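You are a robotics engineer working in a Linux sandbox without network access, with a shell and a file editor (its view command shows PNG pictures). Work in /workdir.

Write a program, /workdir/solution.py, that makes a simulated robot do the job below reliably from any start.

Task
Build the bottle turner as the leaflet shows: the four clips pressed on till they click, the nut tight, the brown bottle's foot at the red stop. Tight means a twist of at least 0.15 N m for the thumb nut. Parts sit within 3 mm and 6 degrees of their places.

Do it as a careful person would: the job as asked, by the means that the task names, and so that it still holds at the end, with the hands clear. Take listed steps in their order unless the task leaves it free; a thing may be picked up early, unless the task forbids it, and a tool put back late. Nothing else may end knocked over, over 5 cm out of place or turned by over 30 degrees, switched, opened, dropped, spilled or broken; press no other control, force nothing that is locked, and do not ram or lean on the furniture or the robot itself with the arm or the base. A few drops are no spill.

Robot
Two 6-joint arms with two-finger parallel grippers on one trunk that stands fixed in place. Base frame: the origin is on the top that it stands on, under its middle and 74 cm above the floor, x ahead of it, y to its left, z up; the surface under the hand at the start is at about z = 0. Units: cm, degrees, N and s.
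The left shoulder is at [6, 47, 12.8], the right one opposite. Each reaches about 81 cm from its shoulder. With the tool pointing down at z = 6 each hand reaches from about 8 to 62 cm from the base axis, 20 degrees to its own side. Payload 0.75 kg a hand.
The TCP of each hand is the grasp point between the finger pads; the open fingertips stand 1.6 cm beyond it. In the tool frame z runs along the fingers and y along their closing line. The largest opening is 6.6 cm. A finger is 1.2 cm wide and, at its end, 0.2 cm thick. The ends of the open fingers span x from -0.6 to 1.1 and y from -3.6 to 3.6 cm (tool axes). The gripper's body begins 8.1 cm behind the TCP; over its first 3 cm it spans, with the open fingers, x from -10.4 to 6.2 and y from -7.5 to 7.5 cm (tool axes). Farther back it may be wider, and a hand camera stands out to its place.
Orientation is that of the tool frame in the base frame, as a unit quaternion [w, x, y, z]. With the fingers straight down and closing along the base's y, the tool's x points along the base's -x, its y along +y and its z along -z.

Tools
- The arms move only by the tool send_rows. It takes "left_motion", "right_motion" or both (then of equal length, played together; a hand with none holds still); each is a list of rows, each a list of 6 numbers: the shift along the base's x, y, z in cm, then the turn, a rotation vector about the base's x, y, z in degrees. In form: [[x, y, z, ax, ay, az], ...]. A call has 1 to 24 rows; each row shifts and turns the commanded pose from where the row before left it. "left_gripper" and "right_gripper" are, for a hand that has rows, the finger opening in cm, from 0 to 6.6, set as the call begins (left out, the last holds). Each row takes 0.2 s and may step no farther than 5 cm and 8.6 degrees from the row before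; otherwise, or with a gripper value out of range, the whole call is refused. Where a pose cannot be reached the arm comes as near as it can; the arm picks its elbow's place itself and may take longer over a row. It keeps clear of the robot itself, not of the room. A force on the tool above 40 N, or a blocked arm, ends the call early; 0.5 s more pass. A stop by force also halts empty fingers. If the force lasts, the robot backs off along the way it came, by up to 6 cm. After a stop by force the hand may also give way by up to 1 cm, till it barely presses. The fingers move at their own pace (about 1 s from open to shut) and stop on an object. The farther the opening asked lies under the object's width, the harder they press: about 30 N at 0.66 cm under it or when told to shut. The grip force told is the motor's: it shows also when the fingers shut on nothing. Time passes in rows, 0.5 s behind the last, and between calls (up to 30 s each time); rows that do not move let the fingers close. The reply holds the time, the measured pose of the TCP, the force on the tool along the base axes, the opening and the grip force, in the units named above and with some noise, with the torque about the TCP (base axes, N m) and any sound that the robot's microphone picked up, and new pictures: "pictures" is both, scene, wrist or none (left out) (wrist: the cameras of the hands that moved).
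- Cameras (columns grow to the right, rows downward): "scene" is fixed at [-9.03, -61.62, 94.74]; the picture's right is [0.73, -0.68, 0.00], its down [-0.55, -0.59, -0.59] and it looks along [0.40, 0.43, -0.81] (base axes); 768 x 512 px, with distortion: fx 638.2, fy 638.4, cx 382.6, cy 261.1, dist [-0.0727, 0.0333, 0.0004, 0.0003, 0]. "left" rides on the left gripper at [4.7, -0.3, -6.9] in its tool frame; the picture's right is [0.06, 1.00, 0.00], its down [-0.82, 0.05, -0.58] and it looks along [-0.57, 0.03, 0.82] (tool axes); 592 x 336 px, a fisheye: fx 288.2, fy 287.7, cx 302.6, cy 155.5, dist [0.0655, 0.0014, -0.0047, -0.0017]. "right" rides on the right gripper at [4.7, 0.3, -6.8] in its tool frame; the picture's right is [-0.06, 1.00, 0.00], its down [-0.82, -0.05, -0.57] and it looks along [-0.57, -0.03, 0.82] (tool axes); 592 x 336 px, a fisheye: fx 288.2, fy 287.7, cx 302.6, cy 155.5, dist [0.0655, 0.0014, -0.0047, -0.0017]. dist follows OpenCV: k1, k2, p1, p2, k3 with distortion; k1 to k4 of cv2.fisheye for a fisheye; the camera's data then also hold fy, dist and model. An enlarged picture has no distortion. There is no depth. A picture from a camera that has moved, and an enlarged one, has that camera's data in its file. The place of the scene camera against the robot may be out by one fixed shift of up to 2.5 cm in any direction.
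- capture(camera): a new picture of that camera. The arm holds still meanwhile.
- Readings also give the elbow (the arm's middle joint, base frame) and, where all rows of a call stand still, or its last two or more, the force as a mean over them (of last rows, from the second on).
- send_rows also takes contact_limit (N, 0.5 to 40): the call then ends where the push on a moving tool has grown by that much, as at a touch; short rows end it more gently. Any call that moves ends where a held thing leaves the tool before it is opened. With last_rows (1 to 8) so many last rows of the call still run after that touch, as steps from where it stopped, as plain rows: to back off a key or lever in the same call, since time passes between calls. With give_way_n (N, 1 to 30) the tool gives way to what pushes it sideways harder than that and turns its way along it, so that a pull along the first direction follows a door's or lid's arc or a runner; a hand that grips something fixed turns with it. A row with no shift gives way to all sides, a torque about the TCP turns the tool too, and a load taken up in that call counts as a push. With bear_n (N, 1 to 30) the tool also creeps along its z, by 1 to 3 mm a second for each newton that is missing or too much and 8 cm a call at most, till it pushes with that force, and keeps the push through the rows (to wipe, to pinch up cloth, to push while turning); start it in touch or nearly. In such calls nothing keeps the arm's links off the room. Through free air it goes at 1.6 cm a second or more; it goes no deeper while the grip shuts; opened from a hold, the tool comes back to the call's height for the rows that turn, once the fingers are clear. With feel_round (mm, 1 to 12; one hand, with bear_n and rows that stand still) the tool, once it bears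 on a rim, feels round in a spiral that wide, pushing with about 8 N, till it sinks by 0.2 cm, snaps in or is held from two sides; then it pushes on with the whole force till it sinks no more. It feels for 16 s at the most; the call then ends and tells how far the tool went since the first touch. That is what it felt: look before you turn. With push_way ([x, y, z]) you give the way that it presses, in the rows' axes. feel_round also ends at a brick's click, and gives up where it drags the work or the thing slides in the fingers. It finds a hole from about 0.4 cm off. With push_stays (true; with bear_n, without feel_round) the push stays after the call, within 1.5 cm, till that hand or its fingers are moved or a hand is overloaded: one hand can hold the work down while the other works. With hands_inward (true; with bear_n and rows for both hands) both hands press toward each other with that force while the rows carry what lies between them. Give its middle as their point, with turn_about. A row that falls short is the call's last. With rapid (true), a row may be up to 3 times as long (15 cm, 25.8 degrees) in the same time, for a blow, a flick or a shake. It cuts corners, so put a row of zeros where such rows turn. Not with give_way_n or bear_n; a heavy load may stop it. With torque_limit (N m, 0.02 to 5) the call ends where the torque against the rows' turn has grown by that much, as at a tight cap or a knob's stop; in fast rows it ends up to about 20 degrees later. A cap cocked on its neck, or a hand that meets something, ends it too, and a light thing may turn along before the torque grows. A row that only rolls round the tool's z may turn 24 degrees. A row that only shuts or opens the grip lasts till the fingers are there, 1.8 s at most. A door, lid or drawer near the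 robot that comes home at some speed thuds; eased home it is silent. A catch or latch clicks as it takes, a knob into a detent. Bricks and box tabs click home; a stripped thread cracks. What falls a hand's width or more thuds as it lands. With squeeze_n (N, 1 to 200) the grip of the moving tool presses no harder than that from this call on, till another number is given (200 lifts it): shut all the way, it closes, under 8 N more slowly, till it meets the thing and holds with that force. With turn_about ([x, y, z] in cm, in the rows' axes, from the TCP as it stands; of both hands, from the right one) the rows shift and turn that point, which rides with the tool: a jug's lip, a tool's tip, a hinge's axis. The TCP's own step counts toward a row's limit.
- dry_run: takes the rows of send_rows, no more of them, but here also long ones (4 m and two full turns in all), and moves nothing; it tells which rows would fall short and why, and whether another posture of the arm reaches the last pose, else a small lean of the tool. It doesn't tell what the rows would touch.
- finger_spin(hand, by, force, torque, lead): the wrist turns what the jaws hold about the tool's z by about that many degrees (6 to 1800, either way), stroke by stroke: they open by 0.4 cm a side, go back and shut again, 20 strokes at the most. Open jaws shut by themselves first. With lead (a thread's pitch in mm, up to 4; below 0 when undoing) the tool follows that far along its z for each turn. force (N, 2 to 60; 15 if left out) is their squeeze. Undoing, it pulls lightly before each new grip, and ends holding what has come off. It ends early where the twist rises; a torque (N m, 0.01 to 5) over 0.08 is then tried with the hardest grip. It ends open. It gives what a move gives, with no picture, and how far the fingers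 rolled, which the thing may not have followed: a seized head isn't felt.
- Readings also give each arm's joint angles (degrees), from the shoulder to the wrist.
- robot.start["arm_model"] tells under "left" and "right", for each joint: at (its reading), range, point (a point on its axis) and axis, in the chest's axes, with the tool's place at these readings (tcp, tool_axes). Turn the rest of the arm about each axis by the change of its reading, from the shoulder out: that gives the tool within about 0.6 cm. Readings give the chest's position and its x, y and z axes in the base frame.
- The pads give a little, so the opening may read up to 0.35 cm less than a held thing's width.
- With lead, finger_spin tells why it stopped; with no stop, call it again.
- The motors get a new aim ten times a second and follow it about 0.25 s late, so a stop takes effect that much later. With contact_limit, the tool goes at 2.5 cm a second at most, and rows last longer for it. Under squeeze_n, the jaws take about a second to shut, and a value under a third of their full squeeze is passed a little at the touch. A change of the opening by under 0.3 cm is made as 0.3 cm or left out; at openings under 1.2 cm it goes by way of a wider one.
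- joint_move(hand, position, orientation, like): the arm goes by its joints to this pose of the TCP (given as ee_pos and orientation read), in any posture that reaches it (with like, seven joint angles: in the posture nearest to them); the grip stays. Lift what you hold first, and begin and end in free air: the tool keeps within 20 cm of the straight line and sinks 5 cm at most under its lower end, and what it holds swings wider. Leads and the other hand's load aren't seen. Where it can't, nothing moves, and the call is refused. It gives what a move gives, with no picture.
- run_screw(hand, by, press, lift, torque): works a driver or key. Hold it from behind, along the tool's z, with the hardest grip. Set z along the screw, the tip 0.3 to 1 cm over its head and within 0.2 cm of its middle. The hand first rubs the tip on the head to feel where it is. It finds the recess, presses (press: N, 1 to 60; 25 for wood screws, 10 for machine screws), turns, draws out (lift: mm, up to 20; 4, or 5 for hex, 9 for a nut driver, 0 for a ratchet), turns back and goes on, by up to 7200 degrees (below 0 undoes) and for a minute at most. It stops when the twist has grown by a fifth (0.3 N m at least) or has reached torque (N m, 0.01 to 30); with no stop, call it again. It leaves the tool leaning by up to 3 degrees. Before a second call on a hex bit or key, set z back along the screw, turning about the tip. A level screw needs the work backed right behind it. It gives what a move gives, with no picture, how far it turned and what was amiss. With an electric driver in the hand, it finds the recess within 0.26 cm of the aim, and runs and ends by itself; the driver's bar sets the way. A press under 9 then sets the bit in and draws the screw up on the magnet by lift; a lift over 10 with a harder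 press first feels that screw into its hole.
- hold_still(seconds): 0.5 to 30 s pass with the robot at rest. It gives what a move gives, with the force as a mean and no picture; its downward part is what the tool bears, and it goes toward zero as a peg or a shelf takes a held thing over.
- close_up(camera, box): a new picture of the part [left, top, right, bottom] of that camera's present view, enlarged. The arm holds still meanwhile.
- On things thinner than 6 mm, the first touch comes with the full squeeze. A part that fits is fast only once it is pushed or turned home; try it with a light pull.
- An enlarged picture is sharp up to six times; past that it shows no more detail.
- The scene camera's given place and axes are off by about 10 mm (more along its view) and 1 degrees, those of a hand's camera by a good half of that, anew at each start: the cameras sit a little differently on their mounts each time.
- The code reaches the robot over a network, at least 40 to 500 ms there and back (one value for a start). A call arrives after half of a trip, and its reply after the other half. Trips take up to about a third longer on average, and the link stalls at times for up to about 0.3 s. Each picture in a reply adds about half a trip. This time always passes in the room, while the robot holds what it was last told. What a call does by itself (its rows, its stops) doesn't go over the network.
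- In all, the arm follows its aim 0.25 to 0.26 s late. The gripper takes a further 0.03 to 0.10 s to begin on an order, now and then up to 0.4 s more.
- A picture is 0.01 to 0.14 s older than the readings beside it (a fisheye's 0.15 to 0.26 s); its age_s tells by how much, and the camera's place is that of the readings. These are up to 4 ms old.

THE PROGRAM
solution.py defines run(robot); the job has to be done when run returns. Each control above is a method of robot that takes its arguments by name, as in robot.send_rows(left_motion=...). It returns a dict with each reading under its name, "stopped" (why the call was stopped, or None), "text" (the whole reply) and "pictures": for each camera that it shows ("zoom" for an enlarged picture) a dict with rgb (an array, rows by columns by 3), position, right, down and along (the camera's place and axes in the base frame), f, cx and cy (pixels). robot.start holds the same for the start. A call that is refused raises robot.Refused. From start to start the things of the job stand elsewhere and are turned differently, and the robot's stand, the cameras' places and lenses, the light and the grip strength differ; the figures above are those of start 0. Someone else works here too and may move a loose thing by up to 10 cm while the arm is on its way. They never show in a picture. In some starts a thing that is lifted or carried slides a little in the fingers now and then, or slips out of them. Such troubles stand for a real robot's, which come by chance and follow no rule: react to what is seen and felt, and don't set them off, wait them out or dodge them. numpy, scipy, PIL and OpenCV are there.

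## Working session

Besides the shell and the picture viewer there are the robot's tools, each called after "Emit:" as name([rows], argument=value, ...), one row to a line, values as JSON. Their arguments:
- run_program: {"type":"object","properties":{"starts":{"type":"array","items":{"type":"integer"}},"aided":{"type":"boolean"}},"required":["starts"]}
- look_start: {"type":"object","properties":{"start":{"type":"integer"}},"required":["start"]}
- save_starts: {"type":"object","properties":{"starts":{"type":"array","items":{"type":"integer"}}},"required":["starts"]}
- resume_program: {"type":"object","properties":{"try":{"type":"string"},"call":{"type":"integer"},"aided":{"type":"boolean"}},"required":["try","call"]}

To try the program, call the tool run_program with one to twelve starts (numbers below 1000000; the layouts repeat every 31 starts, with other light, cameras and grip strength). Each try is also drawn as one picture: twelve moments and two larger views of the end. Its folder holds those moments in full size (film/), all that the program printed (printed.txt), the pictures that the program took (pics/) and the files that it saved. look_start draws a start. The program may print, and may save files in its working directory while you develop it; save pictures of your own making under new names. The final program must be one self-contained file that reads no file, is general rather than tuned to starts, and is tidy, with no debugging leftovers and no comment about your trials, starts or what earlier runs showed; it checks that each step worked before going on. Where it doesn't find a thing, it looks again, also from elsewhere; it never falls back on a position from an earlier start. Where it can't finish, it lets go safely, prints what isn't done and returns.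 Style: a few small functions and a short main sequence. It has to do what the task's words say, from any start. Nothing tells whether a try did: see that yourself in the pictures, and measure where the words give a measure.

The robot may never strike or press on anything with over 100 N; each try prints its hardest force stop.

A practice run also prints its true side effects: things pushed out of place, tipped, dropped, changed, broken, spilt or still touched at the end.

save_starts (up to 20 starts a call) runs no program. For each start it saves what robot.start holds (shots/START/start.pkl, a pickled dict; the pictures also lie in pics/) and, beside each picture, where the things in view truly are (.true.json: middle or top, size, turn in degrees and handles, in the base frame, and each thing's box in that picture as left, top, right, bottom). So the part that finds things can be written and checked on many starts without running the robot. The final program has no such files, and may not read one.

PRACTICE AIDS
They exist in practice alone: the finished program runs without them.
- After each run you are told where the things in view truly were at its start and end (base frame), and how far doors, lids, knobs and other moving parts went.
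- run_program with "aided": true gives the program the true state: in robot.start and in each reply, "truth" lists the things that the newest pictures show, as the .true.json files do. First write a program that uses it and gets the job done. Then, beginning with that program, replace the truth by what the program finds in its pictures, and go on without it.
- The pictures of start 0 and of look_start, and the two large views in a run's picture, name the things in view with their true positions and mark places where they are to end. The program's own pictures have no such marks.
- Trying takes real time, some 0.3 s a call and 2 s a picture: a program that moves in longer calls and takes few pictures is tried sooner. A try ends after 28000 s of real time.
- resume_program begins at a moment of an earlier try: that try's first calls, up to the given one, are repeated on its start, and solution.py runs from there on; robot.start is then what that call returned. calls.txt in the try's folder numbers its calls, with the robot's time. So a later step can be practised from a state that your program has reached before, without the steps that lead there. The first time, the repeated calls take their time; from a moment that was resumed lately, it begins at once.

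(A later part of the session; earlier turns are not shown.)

View /workdir/tmp/m.png

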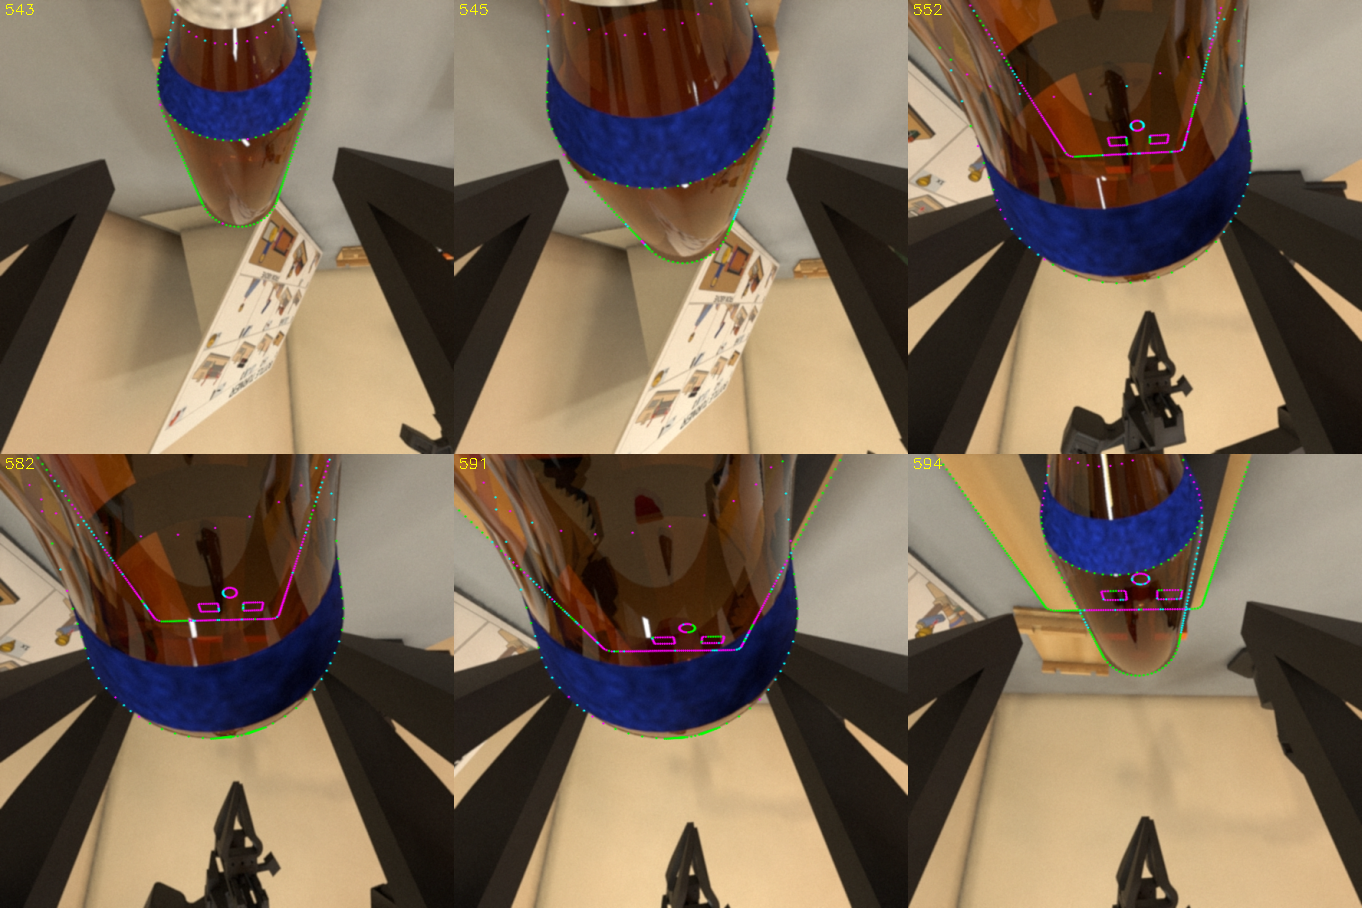

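```bash
cd /workdir; wc -l src/*.py
```

```text
  172 src/a_geometry.py
  202 src/b_vision.py
  104 src/c_parts.py
  134 src/d_arm.py
   33 src/e_find.py
  121 src/f_hand.py
  150 src/g_bench.py
  159 src/h_survey.py
  373 src/i_work.py
   60 src/j_main.py
 1508 total
```

```bash
cd /workdir; cat src/a_geometry.py src/b_vision.py src/c_parts.py
```

```text
from collections import namedtuple
from contextlib import suppress
from functools import lru_cache
from itertools import islice, product

import cv2
import numpy as np
from scipy.optimize import least_squares
from scipy.spatial.transform import Rotation

# ---------------------------------------------------------------- geometry (cm, degrees)


def unit(v):
    v = np.asarray(v, float)
    return v / np.maximum(np.linalg.norm(v, axis=-1, keepdims=True), 1e-12)


def frame(shift=(0, 0, 0), turn=(0, 0, 0)):
    pose = np.eye(4)
    pose[:3, :3] = cv2.Rodrigues(np.radians(np.asarray(turn, float)))[0]
    pose[:3, 3] = shift
    return pose


def about_y(angle):
    return frame(turn=(0, angle, 0))


def about_z(angle):
    return frame(turn=(0, 0, angle))


ALONG_X = about_y(90)


def from_axes(axes, origin):
    u, _, v = np.linalg.svd(np.transpose(axes))
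    pose = frame(origin)
    pose[:3, :3] = u @ v
    return pose


def inv(pose):
    back = np.eye(4)
    back[:3, :3] = pose[:3, :3].T
    back[:3, 3] = -pose[:3, :3].T @ pose[:3, 3]
    return back


def apply(pose, points):
    return np.asarray(points, float) @ pose[:3, :3].T + pose[:3, 3]


def gap(a, b):
    """The shift and turn, in the outer axes, that take pose a to pose b."""
    turn = Rotation.from_matrix(b[:3, :3] @ a[:3, :3].T).as_rotvec(degrees=True)
    return np.r_[b[:3, 3] - a[:3, 3], turn]


def moved(pose, shift=(0, 0, 0), turn=(0, 0, 0)):
    """The pose shifted, and turned about its own origin, in the outer axes."""
    new = frame(turn=turn) @ pose
    new[:3, 3] = pose[:3, 3] + shift
    return new


def heading_of(pose):
    return np.degrees(np.arctan2(pose[1, 0] - pose[0, 1], pose[0, 0] + pose[1, 1]))


def is_upright(pose):
    return pose[2, 2] > 0.7


def carry(pose, pivot):
    """The matrix that takes a small shift and turn of the frame pivot into the axes of pose."""
    link = inv(pose) @ pivot
    matrix = np.kron(np.eye(2), link[:3, :3])
    matrix[:3, 3:] = np.radians(np.cross(link[:3, 3], link[:3, :3].T).T)
    return matrix


def spread(pose, pivot, shift, turn):
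    """Covariance, in the axes of pose, of errors that are given in the frame pivot."""
    root = carry(pose, pivot) * np.r_[np.broadcast_to(shift, 3), np.broadcast_to(turn, 3)]
    return root @ root.T


def rect(width, depth, z, x=0, y=0, radius=0):
    angles = np.linspace(0, np.pi / 2, 5 if radius else 1)
    return np.array([[x + a * (width / 2 - radius) + radius * np.cos(t),
                      y + b * (depth / 2 - radius) + radius * np.sin(t), z]
                     for k, (a, b) in enumerate([(1, 1), (-1, 1), (-1, -1), (1, -1)])
                     for t in angles + k * np.pi / 2])


def box(colour, low, high):
    (x, y, _), (width, depth, _) = np.add(low, high) / 2, np.subtract(high, low)
    return loft(colour, [rect(width, depth, z, x, y) for z in (low[2], high[2])])


def circle(diameter, z, x=0, y=0):
    t = np.arange(32) * np.pi / 16
    return np.c_[x + diameter / 2 * np.cos(t), y + diameter / 2 * np.sin(t), np.full(32, z)]


def loft(colour, rings, pose=np.eye(4)):
    """A stack of convex rings as (colour, edges, solids); an edge is two ends and two face normals."""
    ring = apply(pose, rings)
    ahead = np.roll(ring, -1, 1)
    side = unit(np.cross(ahead[1:] - ring[:-1], ring[1:] - ahead[:-1]))
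    axis = np.tile(unit(np.cross(ring[0], ahead[0]).sum(0)), (1, ring.shape[1], 1))
    faces = np.concatenate([-axis, side, axis])
    around = np.stack([ring, ahead, faces[:-1], faces[1:]], 2)
    along = np.stack([ring[:-1], ring[1:], side, np.roll(side, 1, 1)], 2)
    solids = []
    for k, normals in enumerate(side):
        normals = np.r_[normals, axis[0, :1], -axis[0, :1]]
        solids.append((normals, (normals @ np.r_[ring[k], ring[k + 1]].T).max(1)))
    return colour, np.r_[around.reshape(-1, 4, 3), along.reshape(-1, 4, 3)], solids


def turned(colour, profile, pose=np.eye(4)):
    return loft(colour, [circle(diameter, z) for diameter, z in profile], pose)


def rim(colour, ring, hole=True):
    """The border of an upward face, with the colour outside it (a hole) or inside it."""
    ahead = np.roll(ring, -1, 0)
    up = np.tile([0.0, 0.0, 1.0], (len(ring), 1))
    away = unit(np.cross(up, ahead - ring)) * (1 if hole else -1)
    return colour, np.stack([ring, ahead, up, away], 1), []


def band(colour, diameter, x, way):
    """The border of a painted band round the x axis; way points off the paint."""
    ring = apply(ALONG_X, circle(diameter, x))
    return colour, np.stack([ring, np.roll(ring, -1, 0), unit(ring * [0, 1, 1]), np.tile([way, 0, 0], (32, 1))], 1), []


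class Shape:
    """Convex solids, and points along their edges."""

    def __init__(self, step, *pieces):
        self.solids = [solid for piece in pieces for solid in piece[2]]
        edges = np.concatenate([piece[1] for piece in pieces])
        owner = np.concatenate([np.full(len(piece[1]), k) for k, piece in enumerate(pieces)])
        length = np.linalg.norm(edges[:, 1] - edges[:, 0], axis=1)
        count = np.maximum(np.round(length / step), 1).astype(int)
        part = np.concatenate([(np.arange(n) + 0.5) / n for n in count])
        start, end, one, two = np.repeat(edges, count, 0).transpose(1, 0, 2)
        owner = np.repeat(owner, count)
        points = start + part[:, None] * (end - start)
        is_rim = np.array([not piece[2] for piece in pieces])[owner]
        keep = is_rim | (self.distance(points + 0.01 * one) > 1e-4) & (self.distance(points + 0.01 * two) > 1e-4)
        self.points, self.way, self.one, self.two = points[keep], unit(end - start)[keep], one[keep], two[keep]
        self.is_rim = is_rim[keep]
        self.length = np.repeat(length / count, count)[keep]
        self.colour = np.array([piece[0] for piece in pieces])[owner[keep]]
        self.low, self.high = points.min(0), points.max(0)

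    def distance(self, points):
        return np.min([(points @ normals.T - limits).max(1) for normals, limits in self.solids], 0)

    def hides(self, eye, points, grow):
        hidden = np.zeros(len(points), bool)
        for normals, limits in self.solids:
            rate = (points - eye) @ normals.T
            at = (limits + grow - normals @ eye) / np.where(rate == 0, 1e-12, rate)
            hidden |= np.where(rate < 0, at, 0).max(1, initial=0) < np.where(rate >= 0, at, 1).min(1, initial=1)
        return hidden


# ---------------------------------------------------------------- fitting shapes to pictures


def ramp(x, low, high):
    return np.clip((x - low) / (high - low), 0, 1)


TABLE = (4, 64), (-62, 62)  # the stretch of x and y that is searched

# How much a pixel looks like each material, from a = log red/green, b = log blue/green, v = log green.
COLOURS = {
    "green": lambda a, b, v: ramp(a, -0.03, -0.22) * ramp(b, 0.15, 0) * ramp(v, 5.45, 5.3),
    "orange": lambda a, b, v: ramp(a, 0.15, 0.45) * ramp(b, -0.25, -0.45),
    "red": lambda a, b, v: ramp(a, 0.5, 0.85) * ramp(b, -0.65, -0.45),
    "brown": lambda a, b, v: ramp(a + 0.25 * b, 0.15, 0.35),
    "glass": lambda a, b, v: 0.8 * ramp(a, 0.05, 0.45) + 0.7 * ramp(v, 5.2, 4.3),
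    "blue": lambda a, b, v: ramp(b, 0.1, 0.3),
    "lit blue": lambda a, b, v: 2 * v + ramp(b, 0.1, 0.3),
    "yellow": lambda a, b, v: ramp(b + 0.8 * a, -0.35, -0.7),
    "lit yellow": lambda a, b, v: ramp(b, -0.15, -0.55),
    "wood": lambda a, b, v: ramp(b, -0.1, -0.3) * ramp(a, -0.25, -0.15) * ramp(v, 3.8, 4.4),
    "lit wood": lambda a, b, v: 2.5 * v + 1.5 * ramp(b, -0.05, -0.25),
    "black": lambda a, b, v: ramp(v, 5.1, 4.3) * ramp(np.hypot(a - 0.05, b + 0.05), 0.6, 0.2),
    "white": lambda a, b, v: 4 * cv2.dilate(v, np.ones((3, 3))),
    "grey": lambda a, b, v: ramp(a - b, 0.2, 0.1),
    "paper": lambda a, b, v: 4 * v + 2 * b,
}


def sample(image, pixels):
    flat = pixels.reshape(len(pixels), -1, 2).astype(np.float32)
    values = cv2.remap(image, flat, None, cv2.INTER_LINEAR, borderMode=cv2.BORDER_REPLICATE)
    return values.reshape(pixels.shape[:-1] + image.shape[2:])


class Picture:
    """An enlarged (pinhole) picture, its camera's pose and its colour cast."""

    def __init__(self, data, pose, cast):
        self.image = cv2.GaussianBlur(np.asarray(data["rgb"], np.float32), (0, 0), 0.7)
        self.focal, self.centre, self.pose = data["f"], np.array([data["cx"], data["cy"]]), pose
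        red, green, blue = cv2.split(np.log(self.image + 6))
        self.tints = red - green - np.float32(cast[0]), blue - green - np.float32(cast[1]), green
        self.maps, self.data, self.cast = {}, data, cast

    def likeness(self, colour, blur=0):
        if (colour, blur) not in self.maps:
            self.maps[colour, blur] = (cv2.GaussianBlur(self.likeness(colour), (0, 0), blur) if blur
                                       else COLOURS[colour](*self.tints).astype(np.float32))
        return self.maps[colour, blur]

    def project(self, points):
        local = apply(inv(self.pose), points)
        return local[..., :2] / np.maximum(local[..., 2:], 1e-3) * self.focal + self.centre

    def shows(self, points, covers=()):
        """Which points lie in the picture and behind none of the (shape, pose) covers."""
        pixels = self.project(points)
        seen = (pixels > 4).all(1) & (pixels < np.array(self.image.shape[1::-1]) - 5).all(1)
        for shape, pose in covers:
            eye = apply(inv(pose), self.pose[:3, 3])
            seen[seen] = ~shape.hides(eye, apply(inv(pose), points[seen]), 0.08)
        return seen


class Outline:
    """A shape's visible edges: pixels, outward normals, and how the pixels follow the pose."""

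    def __init__(self, picture, shape, pose, covers):
        eye = apply(inv(pose), picture.pose[:3, 3])
        sight = unit(eye - shape.points)
        one, two = (shape.one * sight).sum(1), (shape.two * sight).sum(1)
        crease = (np.minimum(one, two) > 0.1) & ((shape.one * shape.two).sum(1) < 0.9)
        i = np.flatnonzero(np.where(shape.is_rim, one > 0.1, (one * two < 0) | crease) & (shape.colour != ""))
        i = i[~shape.hides(eye, shape.points[i], -0.01)]
        shown = picture.shows(apply(pose, shape.points[i]), covers)
        self.whole, i = shown.sum() / max(len(i), 1), i[shown]
        outward = shape.two[i] + shape.one[i] * ~shape.is_rim[i, None]
        backed = shape.hides(eye, 30 * (shape.points[i] + 0.03 * outward - eye) + eye, -0.01)
        self.colour = np.where(~shape.is_rim[i] & (crease[i] | backed), "any", shape.colour[i])
        self.index, self.points, self.border = i, shape.points[i], self.colour != "any"
        self.pixels = picture.project(apply(pose, self.points))
        self.motion = np.stack([picture.project(apply(pose @ frame(d[:3], d[3:]), self.points)) - self.pixels
                                for d in np.eye(6) * 1e-3], -1) * 1e3
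        along = (self.motion[..., :3] * shape.way[i, None]).sum(-1)
        self.normal = unit(along[:, ::-1] * [1, -1])
        self.normal *= np.sign(np.einsum("ni,nij,nj->n", self.normal, self.motion[..., :3], outward))[:, None]
        self.slope = np.einsum("ni,nij->nj", self.normal, self.motion)
        self.length = np.minimum(np.linalg.norm(along, axis=1) * shape.length[i], 12)

    def contrast(self, picture, pixels, width, blur=0):
        """The fall of the material's likeness across the outline, at pixels (points by trials by 2)."""
        fall = np.zeros(pixels.shape[:2])
        for colour in set(self.colour[self.border]):
            k, image = self.colour == colour, picture.likeness(colour, blur)
            step = width * self.normal[k, None]
            fall[k] = sample(image, pixels[k] - step) - sample(image, pixels[k] + step)
        return np.clip(fall, -1, 1)

    def offsets(self, picture, reach):
        """How far the picture's edges lie from the outline, and how clear they are (over 0.5: of the right colour)."""
        steps = np.arange(-reach - 2, reach + 3)
        line = self.pixels[:, None] + steps[:, None] * self.normal[:, None]
        beside = 1.3 * self.normal[:, None, ::-1] * [1, -1]
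        rgb = sum(sample(picture.image, line + k * beside) for k in (-1, 0, 1)) / 3
        steep = np.linalg.norm(rgb[:, 2:] - rgb[:, :-2], axis=2)
        peak = (steep[:, 1:-1] >= steep[:, 2:]) & (steep[:, 1:-1] >= steep[:, :-2])
        clear = peak * ramp(steep[:, 1:-1], 3, 9) * (0.5 + 0.5 * ramp(self.contrast(picture, line[:, 2:-2], 2.5), 0.08, 0.35))
        best = (clear * (1 + steep[:, 1:-1] / 300) * np.exp(-(steps[2:-2] / reach) ** 2)).argmax(1)
        rows = np.arange(len(best))
        before, at, after = (steep[rows, best + k] for k in range(3))
        fine = 0.5 * (before - after) / np.minimum(before - 2 * at + after, -1e-6)
        return steps[best + 2] + fine.clip(-1, 1), clear[rows, best]


def likely_steps(picture, outline, cov):
    """A few pose changes within cov that put the outline on its material's borders."""
    random = np.random.default_rng(0)
    root = np.linalg.cholesky(cov)
    motion, length = outline.motion @ root, outline.length * outline.border
    loose = np.sqrt((np.square(outline.slope @ root)).sum(1).mean())
    widest = max(2, np.linalg.norm(outline.pixels.std(0)) / 4)
    trials, jitter = np.zeros((1, 6)), 1.3
    while jitter * loose > 1.5 or len(trials) == 1:
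        trials = np.r_[trials, trials[random.integers(len(trials), size=700)] + jitter * random.normal(size=(700, 6))]
        width = 2 ** round(np.log2(np.clip(jitter * loose / 3, 2, min(widest, 16))))
        pixels = outline.pixels[:, None] + (motion @ trials.T).transpose(0, 2, 1)
        score = length @ outline.contrast(picture, pixels, width, width / 2) / length.sum()
        trials = trials[np.argsort(0.004 * (trials ** 2).sum(1) - score)[:20]]
        jitter *= 0.55
    return trials[[0, 4, 19]] @ root.T


class Fit:
    """A shape's pose in a picture; share is how much of its border was found, score counts all its edges."""

    def __init__(self, picture, shape, guess, cov, covers, step, reaches):
        self.pose, self.cov = guess @ frame(step[:3], step[3:]), cov
        self.share = self.score = self.seen = self.whole = 0.0
        prior = np.linalg.inv(cov)
        for reach in reaches:
            outline = Outline(picture, shape, self.pose, covers)
            if outline.border.sum() < 8:
                return
            offset, clear = outline.offsets(picture, reach)
            drift = gap(np.eye(4), inv(guess) @ self.pose)
            weight = clear ** 2 * outline.length / max(outline.length @ outline.border, 100) * 80
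            step = np.zeros(6)
            for scale in np.maximum(reach * np.array([0.7, 0.35, 0.2, 0.1]), 0.6):
                pull = outline.slope.T * weight / (1 + ((offset - outline.slope @ step) / scale) ** 2)
                self.cov = np.linalg.inv(prior + pull @ outline.slope)
                step = self.cov @ (pull @ offset - prior @ drift)
            self.pose = self.pose @ frame(step[:3], step[3:])
        miss = abs(offset - outline.slope @ step)
        self.seen, self.whole = outline.length @ outline.border, outline.whole
        self.share = (ramp(clear, 0.5, 1) * (miss < 1.5)) @ outline.length / self.seen
        edges = (np.sqrt(clear) / (1 + miss ** 2)) @ outline.length / outline.length.sum()
        self.score = 0.35 * self.share + 0.65 * edges - 0.0015 * drift @ prior @ drift

    def doubt(self, place):
        """How uncertain this place on the shape is left, sideways."""
        sideways = carry(place, np.eye(4))[:2]
        return np.sqrt(np.linalg.eigvalsh(sideways @ self.cov @ sideways.T)[-1])


def fit(picture, shape, guess, cov, covers=()):
    """The best fit of the shape near the guessed pose."""
    outline = Outline(picture, shape, guess, covers)
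    starts = [(np.zeros(6), (3, 3, 2))]
    if outline.border.sum() >= 8:
        starts += zip(likely_steps(picture, outline, cov), [(4, 3, 3, 2), (8, 5, 3, 2), (6, 4, 3, 2)])
    return max((Fit(picture, shape, guess, cov, covers, *start) for start in starts), key=lambda found: found.score)


def places(picture, colour, size, heights, covers, count):
    """Likely (x, y, heading) of a patch of this colour and size on level planes, the best first."""
    cell = 0.25 if max(size) < 6 or colour == "white" else 0.5
    xs, ys = np.arange(*TABLE[0], cell), np.arange(*TABLE[1], cell)
    image, plan = picture.likeness(colour), 0
    if colour == "white":
        image = ramp(image - picture.likeness(colour, 4), 0.03, 0.3)
    for height in heights:
        plane = np.stack(np.meshgrid(xs, ys, [height], indexing="ij"), -1)[:, :, 0]
        seen = picture.shows(plane[::4, ::4].reshape(-1, 3), covers).reshape(-1, len(ys[::4]))
        plan += sample(image, picture.project(plane)).clip(0, 1) * cv2.resize(np.float32(seen), plane.shape[1::-1]) / len(heights)
    reach = int((np.hypot(*size) / 2 + 1.5) / cell)
    offsets = np.stack(np.meshgrid(*[np.arange(-reach, reach + 1) * cell] * 2, [0], indexing="ij"), -1)[:, :, 0]
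    headings = range(0, 180, 10) if max(size) > 4 else [0]
    scores = []
    for heading in headings:
        out = (abs(apply(about_z(-heading), offsets)[..., :2]) - np.array(size) / 2).max(-1)
        inside = (out <= 0) & ((out > -0.4) | (colour != "white"))
        around = (out > 0.5) & (out < 1.5) | (out < -1) & (colour == "white")
        scores.append(cv2.filter2D(plan, -1, inside / inside.sum() - 0.7 * around / around.sum()))
    score, found = np.max(scores, 0), []
    while len(found) < count and score.max() > 0.15:
        i, j = np.unravel_index(score.argmax(), score.shape)
        found.append((xs[i], ys[j], headings[np.argmax([s[i, j] for s in scores])]))
        score[np.linalg.norm(plane[..., :2] - found[-1][:2], axis=2) < max(2.2, max(size) / 5)] = 0
    return found


# ---------------------------------------------------------------- the hand and the parts


def fingers(width):
    pieces = []
    for way in (1, -1):
        sections = [(-8, -2.7, 2.6, 0.9, 3.0), (-5.5, -2.8, 3.0, 0.7, 2.9), (-3, -1.86, 1.69, 0.45, 2.16),
                    (1.55, -0.21, 0.78, 0, 0.165)]
        rings = [rect(x1 - x0, y1 - y0, z, (x0 + x1) / 2, way * (width + y0 + y1) / 2) for z, x0, x1, y0, y1 in sections]
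        pieces += [loft("", rings[:3]), loft("black", rings[2:])]
    return pieces


class Kind:
    """A kind of thing: its shape and colour, how it lies ready, and how it is gripped.

    rest is its height when it lies ready, and tumbles are the poses that it may come to after a fall;
    symmetry is the turn about z that leaves it as it was; each grip is a point, a heading and a width,
    and spare grips only serve to move it on the table;
    depth is how far it goes down into its seat, on a slant along its x or through the entry poses,
    under at most that push, and till it is no higher than floor;
    play is its shift and turn there, and leeway how far off it may seem;
    anchor is the height at which it bears the next part;
    support is what it lies ready on.
    """

    def __init__(self, name, *pieces, step=0.15, colour="", rest=0, tumbles=(), symmetry=180, grips=(), spare_grips=(),
                 depth=1.2, slant=0, entry=(), push=16, floor=-0.5, play=(0.04, 1), leeway=0.3, anchor=0, support=()):
        self.name, self.shape, self.colour, self.rests = name, Shape(step, *pieces), colour, [at(rest), *tumbles]
        self.symmetry, self.grips, self.spare_grips = symmetry, list(grips), list(spare_grips)
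        self.depth, self.slant, self.entry, self.push, self.floor = depth, slant, entry, push, floor
        self.play, self.leeway, self.anchor = play, leeway, anchor
        self.turns = [about_z(turn) for turn in range(0, 360, symmetry)]
        self.support = support and Kind("support", *support, step=2)


def at(z, turn=(0, 0, 0)):
    return frame((0, 0, z), turn)


BLOCK_HOLES = [(3.4, 0.6), (3.4, -4.6), (-13.4, 0.6), (-13.4, -4.6)]
STAND = [turned("", [(7, -0.5), (7, 2)])]
BASE = Kind("base",
            loft("", [rect(32, 16, z, radius=0.8) for z in (0, 2.4)]),
            loft("", [rect(4.2, 3.8, z, 7.8, 5.5, 0.3) for z in (2.4, 4.6)]),
            rim("lit wood", rect(32, 16, 2.4, radius=0.8), hole=False),
            rim("lit wood", rect(4.2, 3.8, 4.6, 7.8, 5.5, 0.3), hole=False),
            *(rim("lit wood", ring) for ring in [rect(1.46, 2.26, 2.4, x, y) for x, y in BLOCK_HOLES] + [
                circle(1.48, 2.4, -11, -2), rect(9.12, 5.72, 2.4, 10, -2), rect(2.26, 1.86, 4.6, 7.8, 5.5)]),
            step=0.25, colour="wood", symmetry=360)
PEG = Kind("stop peg", turned("any", [(1.4, 0), (1.4, 5.8)]), turned("red", [(1.8, 5.8), (1.8, 8.25), (1.5, 8.4)]),
           colour="red", rest=0.5, tumbles=[at(0.7, (0, 88, 0))], symmetry=20, grips=[((0, 0, 6.7), 0, 1.8)], support=STAND)
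BLOCK = Kind("bearing block", loft("green", [rect(1.3, 2.1, 0), rect(1.4, 2.2, 0.05), rect(1.4, 2.2, 3.8)]),
             *(loft("green", [rect(1.4, 0.665, z, 0, way * 0.7675) for z in (3.8, 4.79)] + [rect(1.4, 0.41, 5, 0, way * 0.8)])
               for way in (1, -1)),
             colour="green", tumbles=[at(0.7, (0, 90, 0)), at(1.1, (90, 0, 0))],
             grips=[((0, 0, 3), 0, 2.2), ((0, 0, 3), 90, 1.4)], anchor=4.2)
ROLLER = Kind("roller", turned("black", [(2.65, -7.6), (2.8, -7.52), (2.8, 7.52), (2.65, 7.6)], ALONG_X),
              turned("any", [(0.8, -9.1), (0.8, 9.1)], ALONG_X),
              step=0.3, colour="black", rest=2.3, tumbles=[at(1.4)], grips=[((0, 0, -0.45), 0, 2.8)], depth=2.2,
              support=[box("", (-10.5, -5, -2.3), (10.5, 5, -1.6)), box("", (7.8, -5, -1.6), (9.1, 5, 0.5)),
                       box("", (-9.1, -5, -1.6), (-7.8, 5, 0.5))])
CLIP = Kind("clip", loft("orange", [rect(1.4, 2.9, 1.1), rect(1.4, 2.9, 1.35), rect(1.3, 2.8, 1.4)]),
            box("orange", (-0.7, 1.12, 0), (0.7, 1.45, 1.1)), box("orange", (-0.7, -1.45, 0), (0.7, -1.12, 1.1)),
            colour="orange", tumbles=[at(0.7, (0, 90, 0)), at(1.4, (0, 180, 0)), at(1.45, (90, 0, 0))],
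            grips=[((0, 0, 0.8), 0, 2.9)], depth=1.1, push=4, floor=0.15,
            play=((0.25, 0.08, 0.1), 2), leeway=0.65, anchor=1.4,
            spare_grips=[((0, y, 0.85), 90 + skew, 1.4) for y in (-0.75, 0.75) for skew in (0, 18, -18, 34, -34)]
            + [((0, 0, 0.85), skew, 2.9) for skew in (12, -12)])
POST = Kind("hopper post", box("brown", (-1.1, -0.9, 0), (1.1, 0.9, 11.6)),
            loft("any", [rect(1.2, 1.2, 11.6), rect(1.2, 1.2, 12.55), rect(0.9, 0.9, 12.7)]),
            turned("any", [(0.6, 12.7), (0.6, 13.28), (0.48, 13.4)]),
            colour="brown", rest=0.5, tumbles=[at(1.1, (0, 90, 0)), at(0.9, (90, 0, 0))],
            grips=[((0, 0, 8.5), 0, 1.8), ((0, 0, 8.5), 90, 2.2)], depth=3.4,
            anchor=12.2, support=STAND)
PAN = Kind("catch pan", loft("", [rect(9, 5.6, z, radius=0.43) for z in (0, 3)]),
           rim("white", rect(9, 5.6, 3, radius=0.43), hole=False), rim("white", rect(8.44, 5.04, 3, radius=0.2)),
           colour="white", grips=[((0, 0, 2.1), 0, 5.6)],
           entry=[frame((-0.3, -0.25, 2.1), (-4, 5, 0)), frame((-0.3, -0.25, 1.42), (-4, 5, 0)), frame((-0.3, 0.22, 1.35), (-4, 5, 0)),
                  frame((-0.3, 0.15, 1), (0, 5, 0)), frame((0.25, 0.1, 1), (0, 5, 0)), frame((0.2, 0.05, 0.6))])
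BOTTLE = Kind("bottle",
              turned("glass", [(4.8, -10), (5.8, -9.35), (5.8, 0.65), (5.5, 1.3), (2.9, 3.6), (2.5, 8.6), (2.6, 10)], ALONG_X),
              band("blue", 5.55, 1.2, -1), band("blue", 4.05, 2.54, 1),
              step=0.3, colour="glass", rest=3.7, tumbles=[at(2.9)], symmetry=360,
              grips=[((-2, 0, -0.5), turn, 5.8) for turn in (0, 180)],
              depth=3.7, slant=0.2, push=4, floor=0.15, support=[box("", (-11.5, -4, -3.7), (1, 4, -2.8))])
ARM = Kind("hopper arm", loft("blue", [rect(3, 10.7, z, 0, -3.85, 0.6) for z in (-0.6, 0.6)]),
           rim("lit blue", rect(1.3, 1.3, 0.6)), rim("lit blue", circle(1.95, 0.6, 0, -7.5)),
           colour="blue", rest=0.6, symmetry=360, grips=[((0, -0.5, 0.15), turn, 3) for turn in (90, 270)],
           spare_grips=[((0, y, 0.15), turn, 3) for y in (-4, -7) for turn in (90, 270)], depth=2, play=(0.15, (5, 1, 3)))
NUT = Kind("thumb nut", turned("lit yellow", [(2.58, 0), (2.53, 1.33)]),
           turned("lit yellow", [(1.06, 1.53), (1.32, 1.68), (0.96, 1.82), (0.4, 1.9)]),
           colour="yellow", tumbles=[at(1.28, (0, 90, 0))], symmetry=20,
           grips=[((0, 0, 0.95), 0, 2.5)], depth=0.2, push=4, leeway=0.45)
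HOPPER = Kind("hopper", turned("yellow", [(0.9, 0), (0.9, 1)]), turned("yellow", [(1.8, 1), (1.8, 2.6)]),
              turned("yellow", [(2.8, 2.6), (5, 4.8), (5, 6.4)]),
              colour="yellow", rest=0.5, tumbles=[at(0.4, (0, 66, 0))], symmetry=20,
              grips=[((0, 0, 5.3), 0, 5)], depth=2, push=4, support=STAND)
LEAFLET = Kind("leaflet", loft("paper", [rect(0.2, 42.2, z) for z in (0, 30.3)], about_y(30)), step=0.5)
EASEL = Kind("easel", loft("", [rect(20, 45, 0, 8.8), rect(3, 45, 27.5, 16)]), step=3)
PEDESTAL = Kind("pedestal", turned("", [(20.8, 0), (23, 3), (23, 6), (21.4, 10), (15, 12), (12, 18)]), step=5)
POLE = Kind("pole", turned("", [(10, 0), (10, 60)]), step=20)
```

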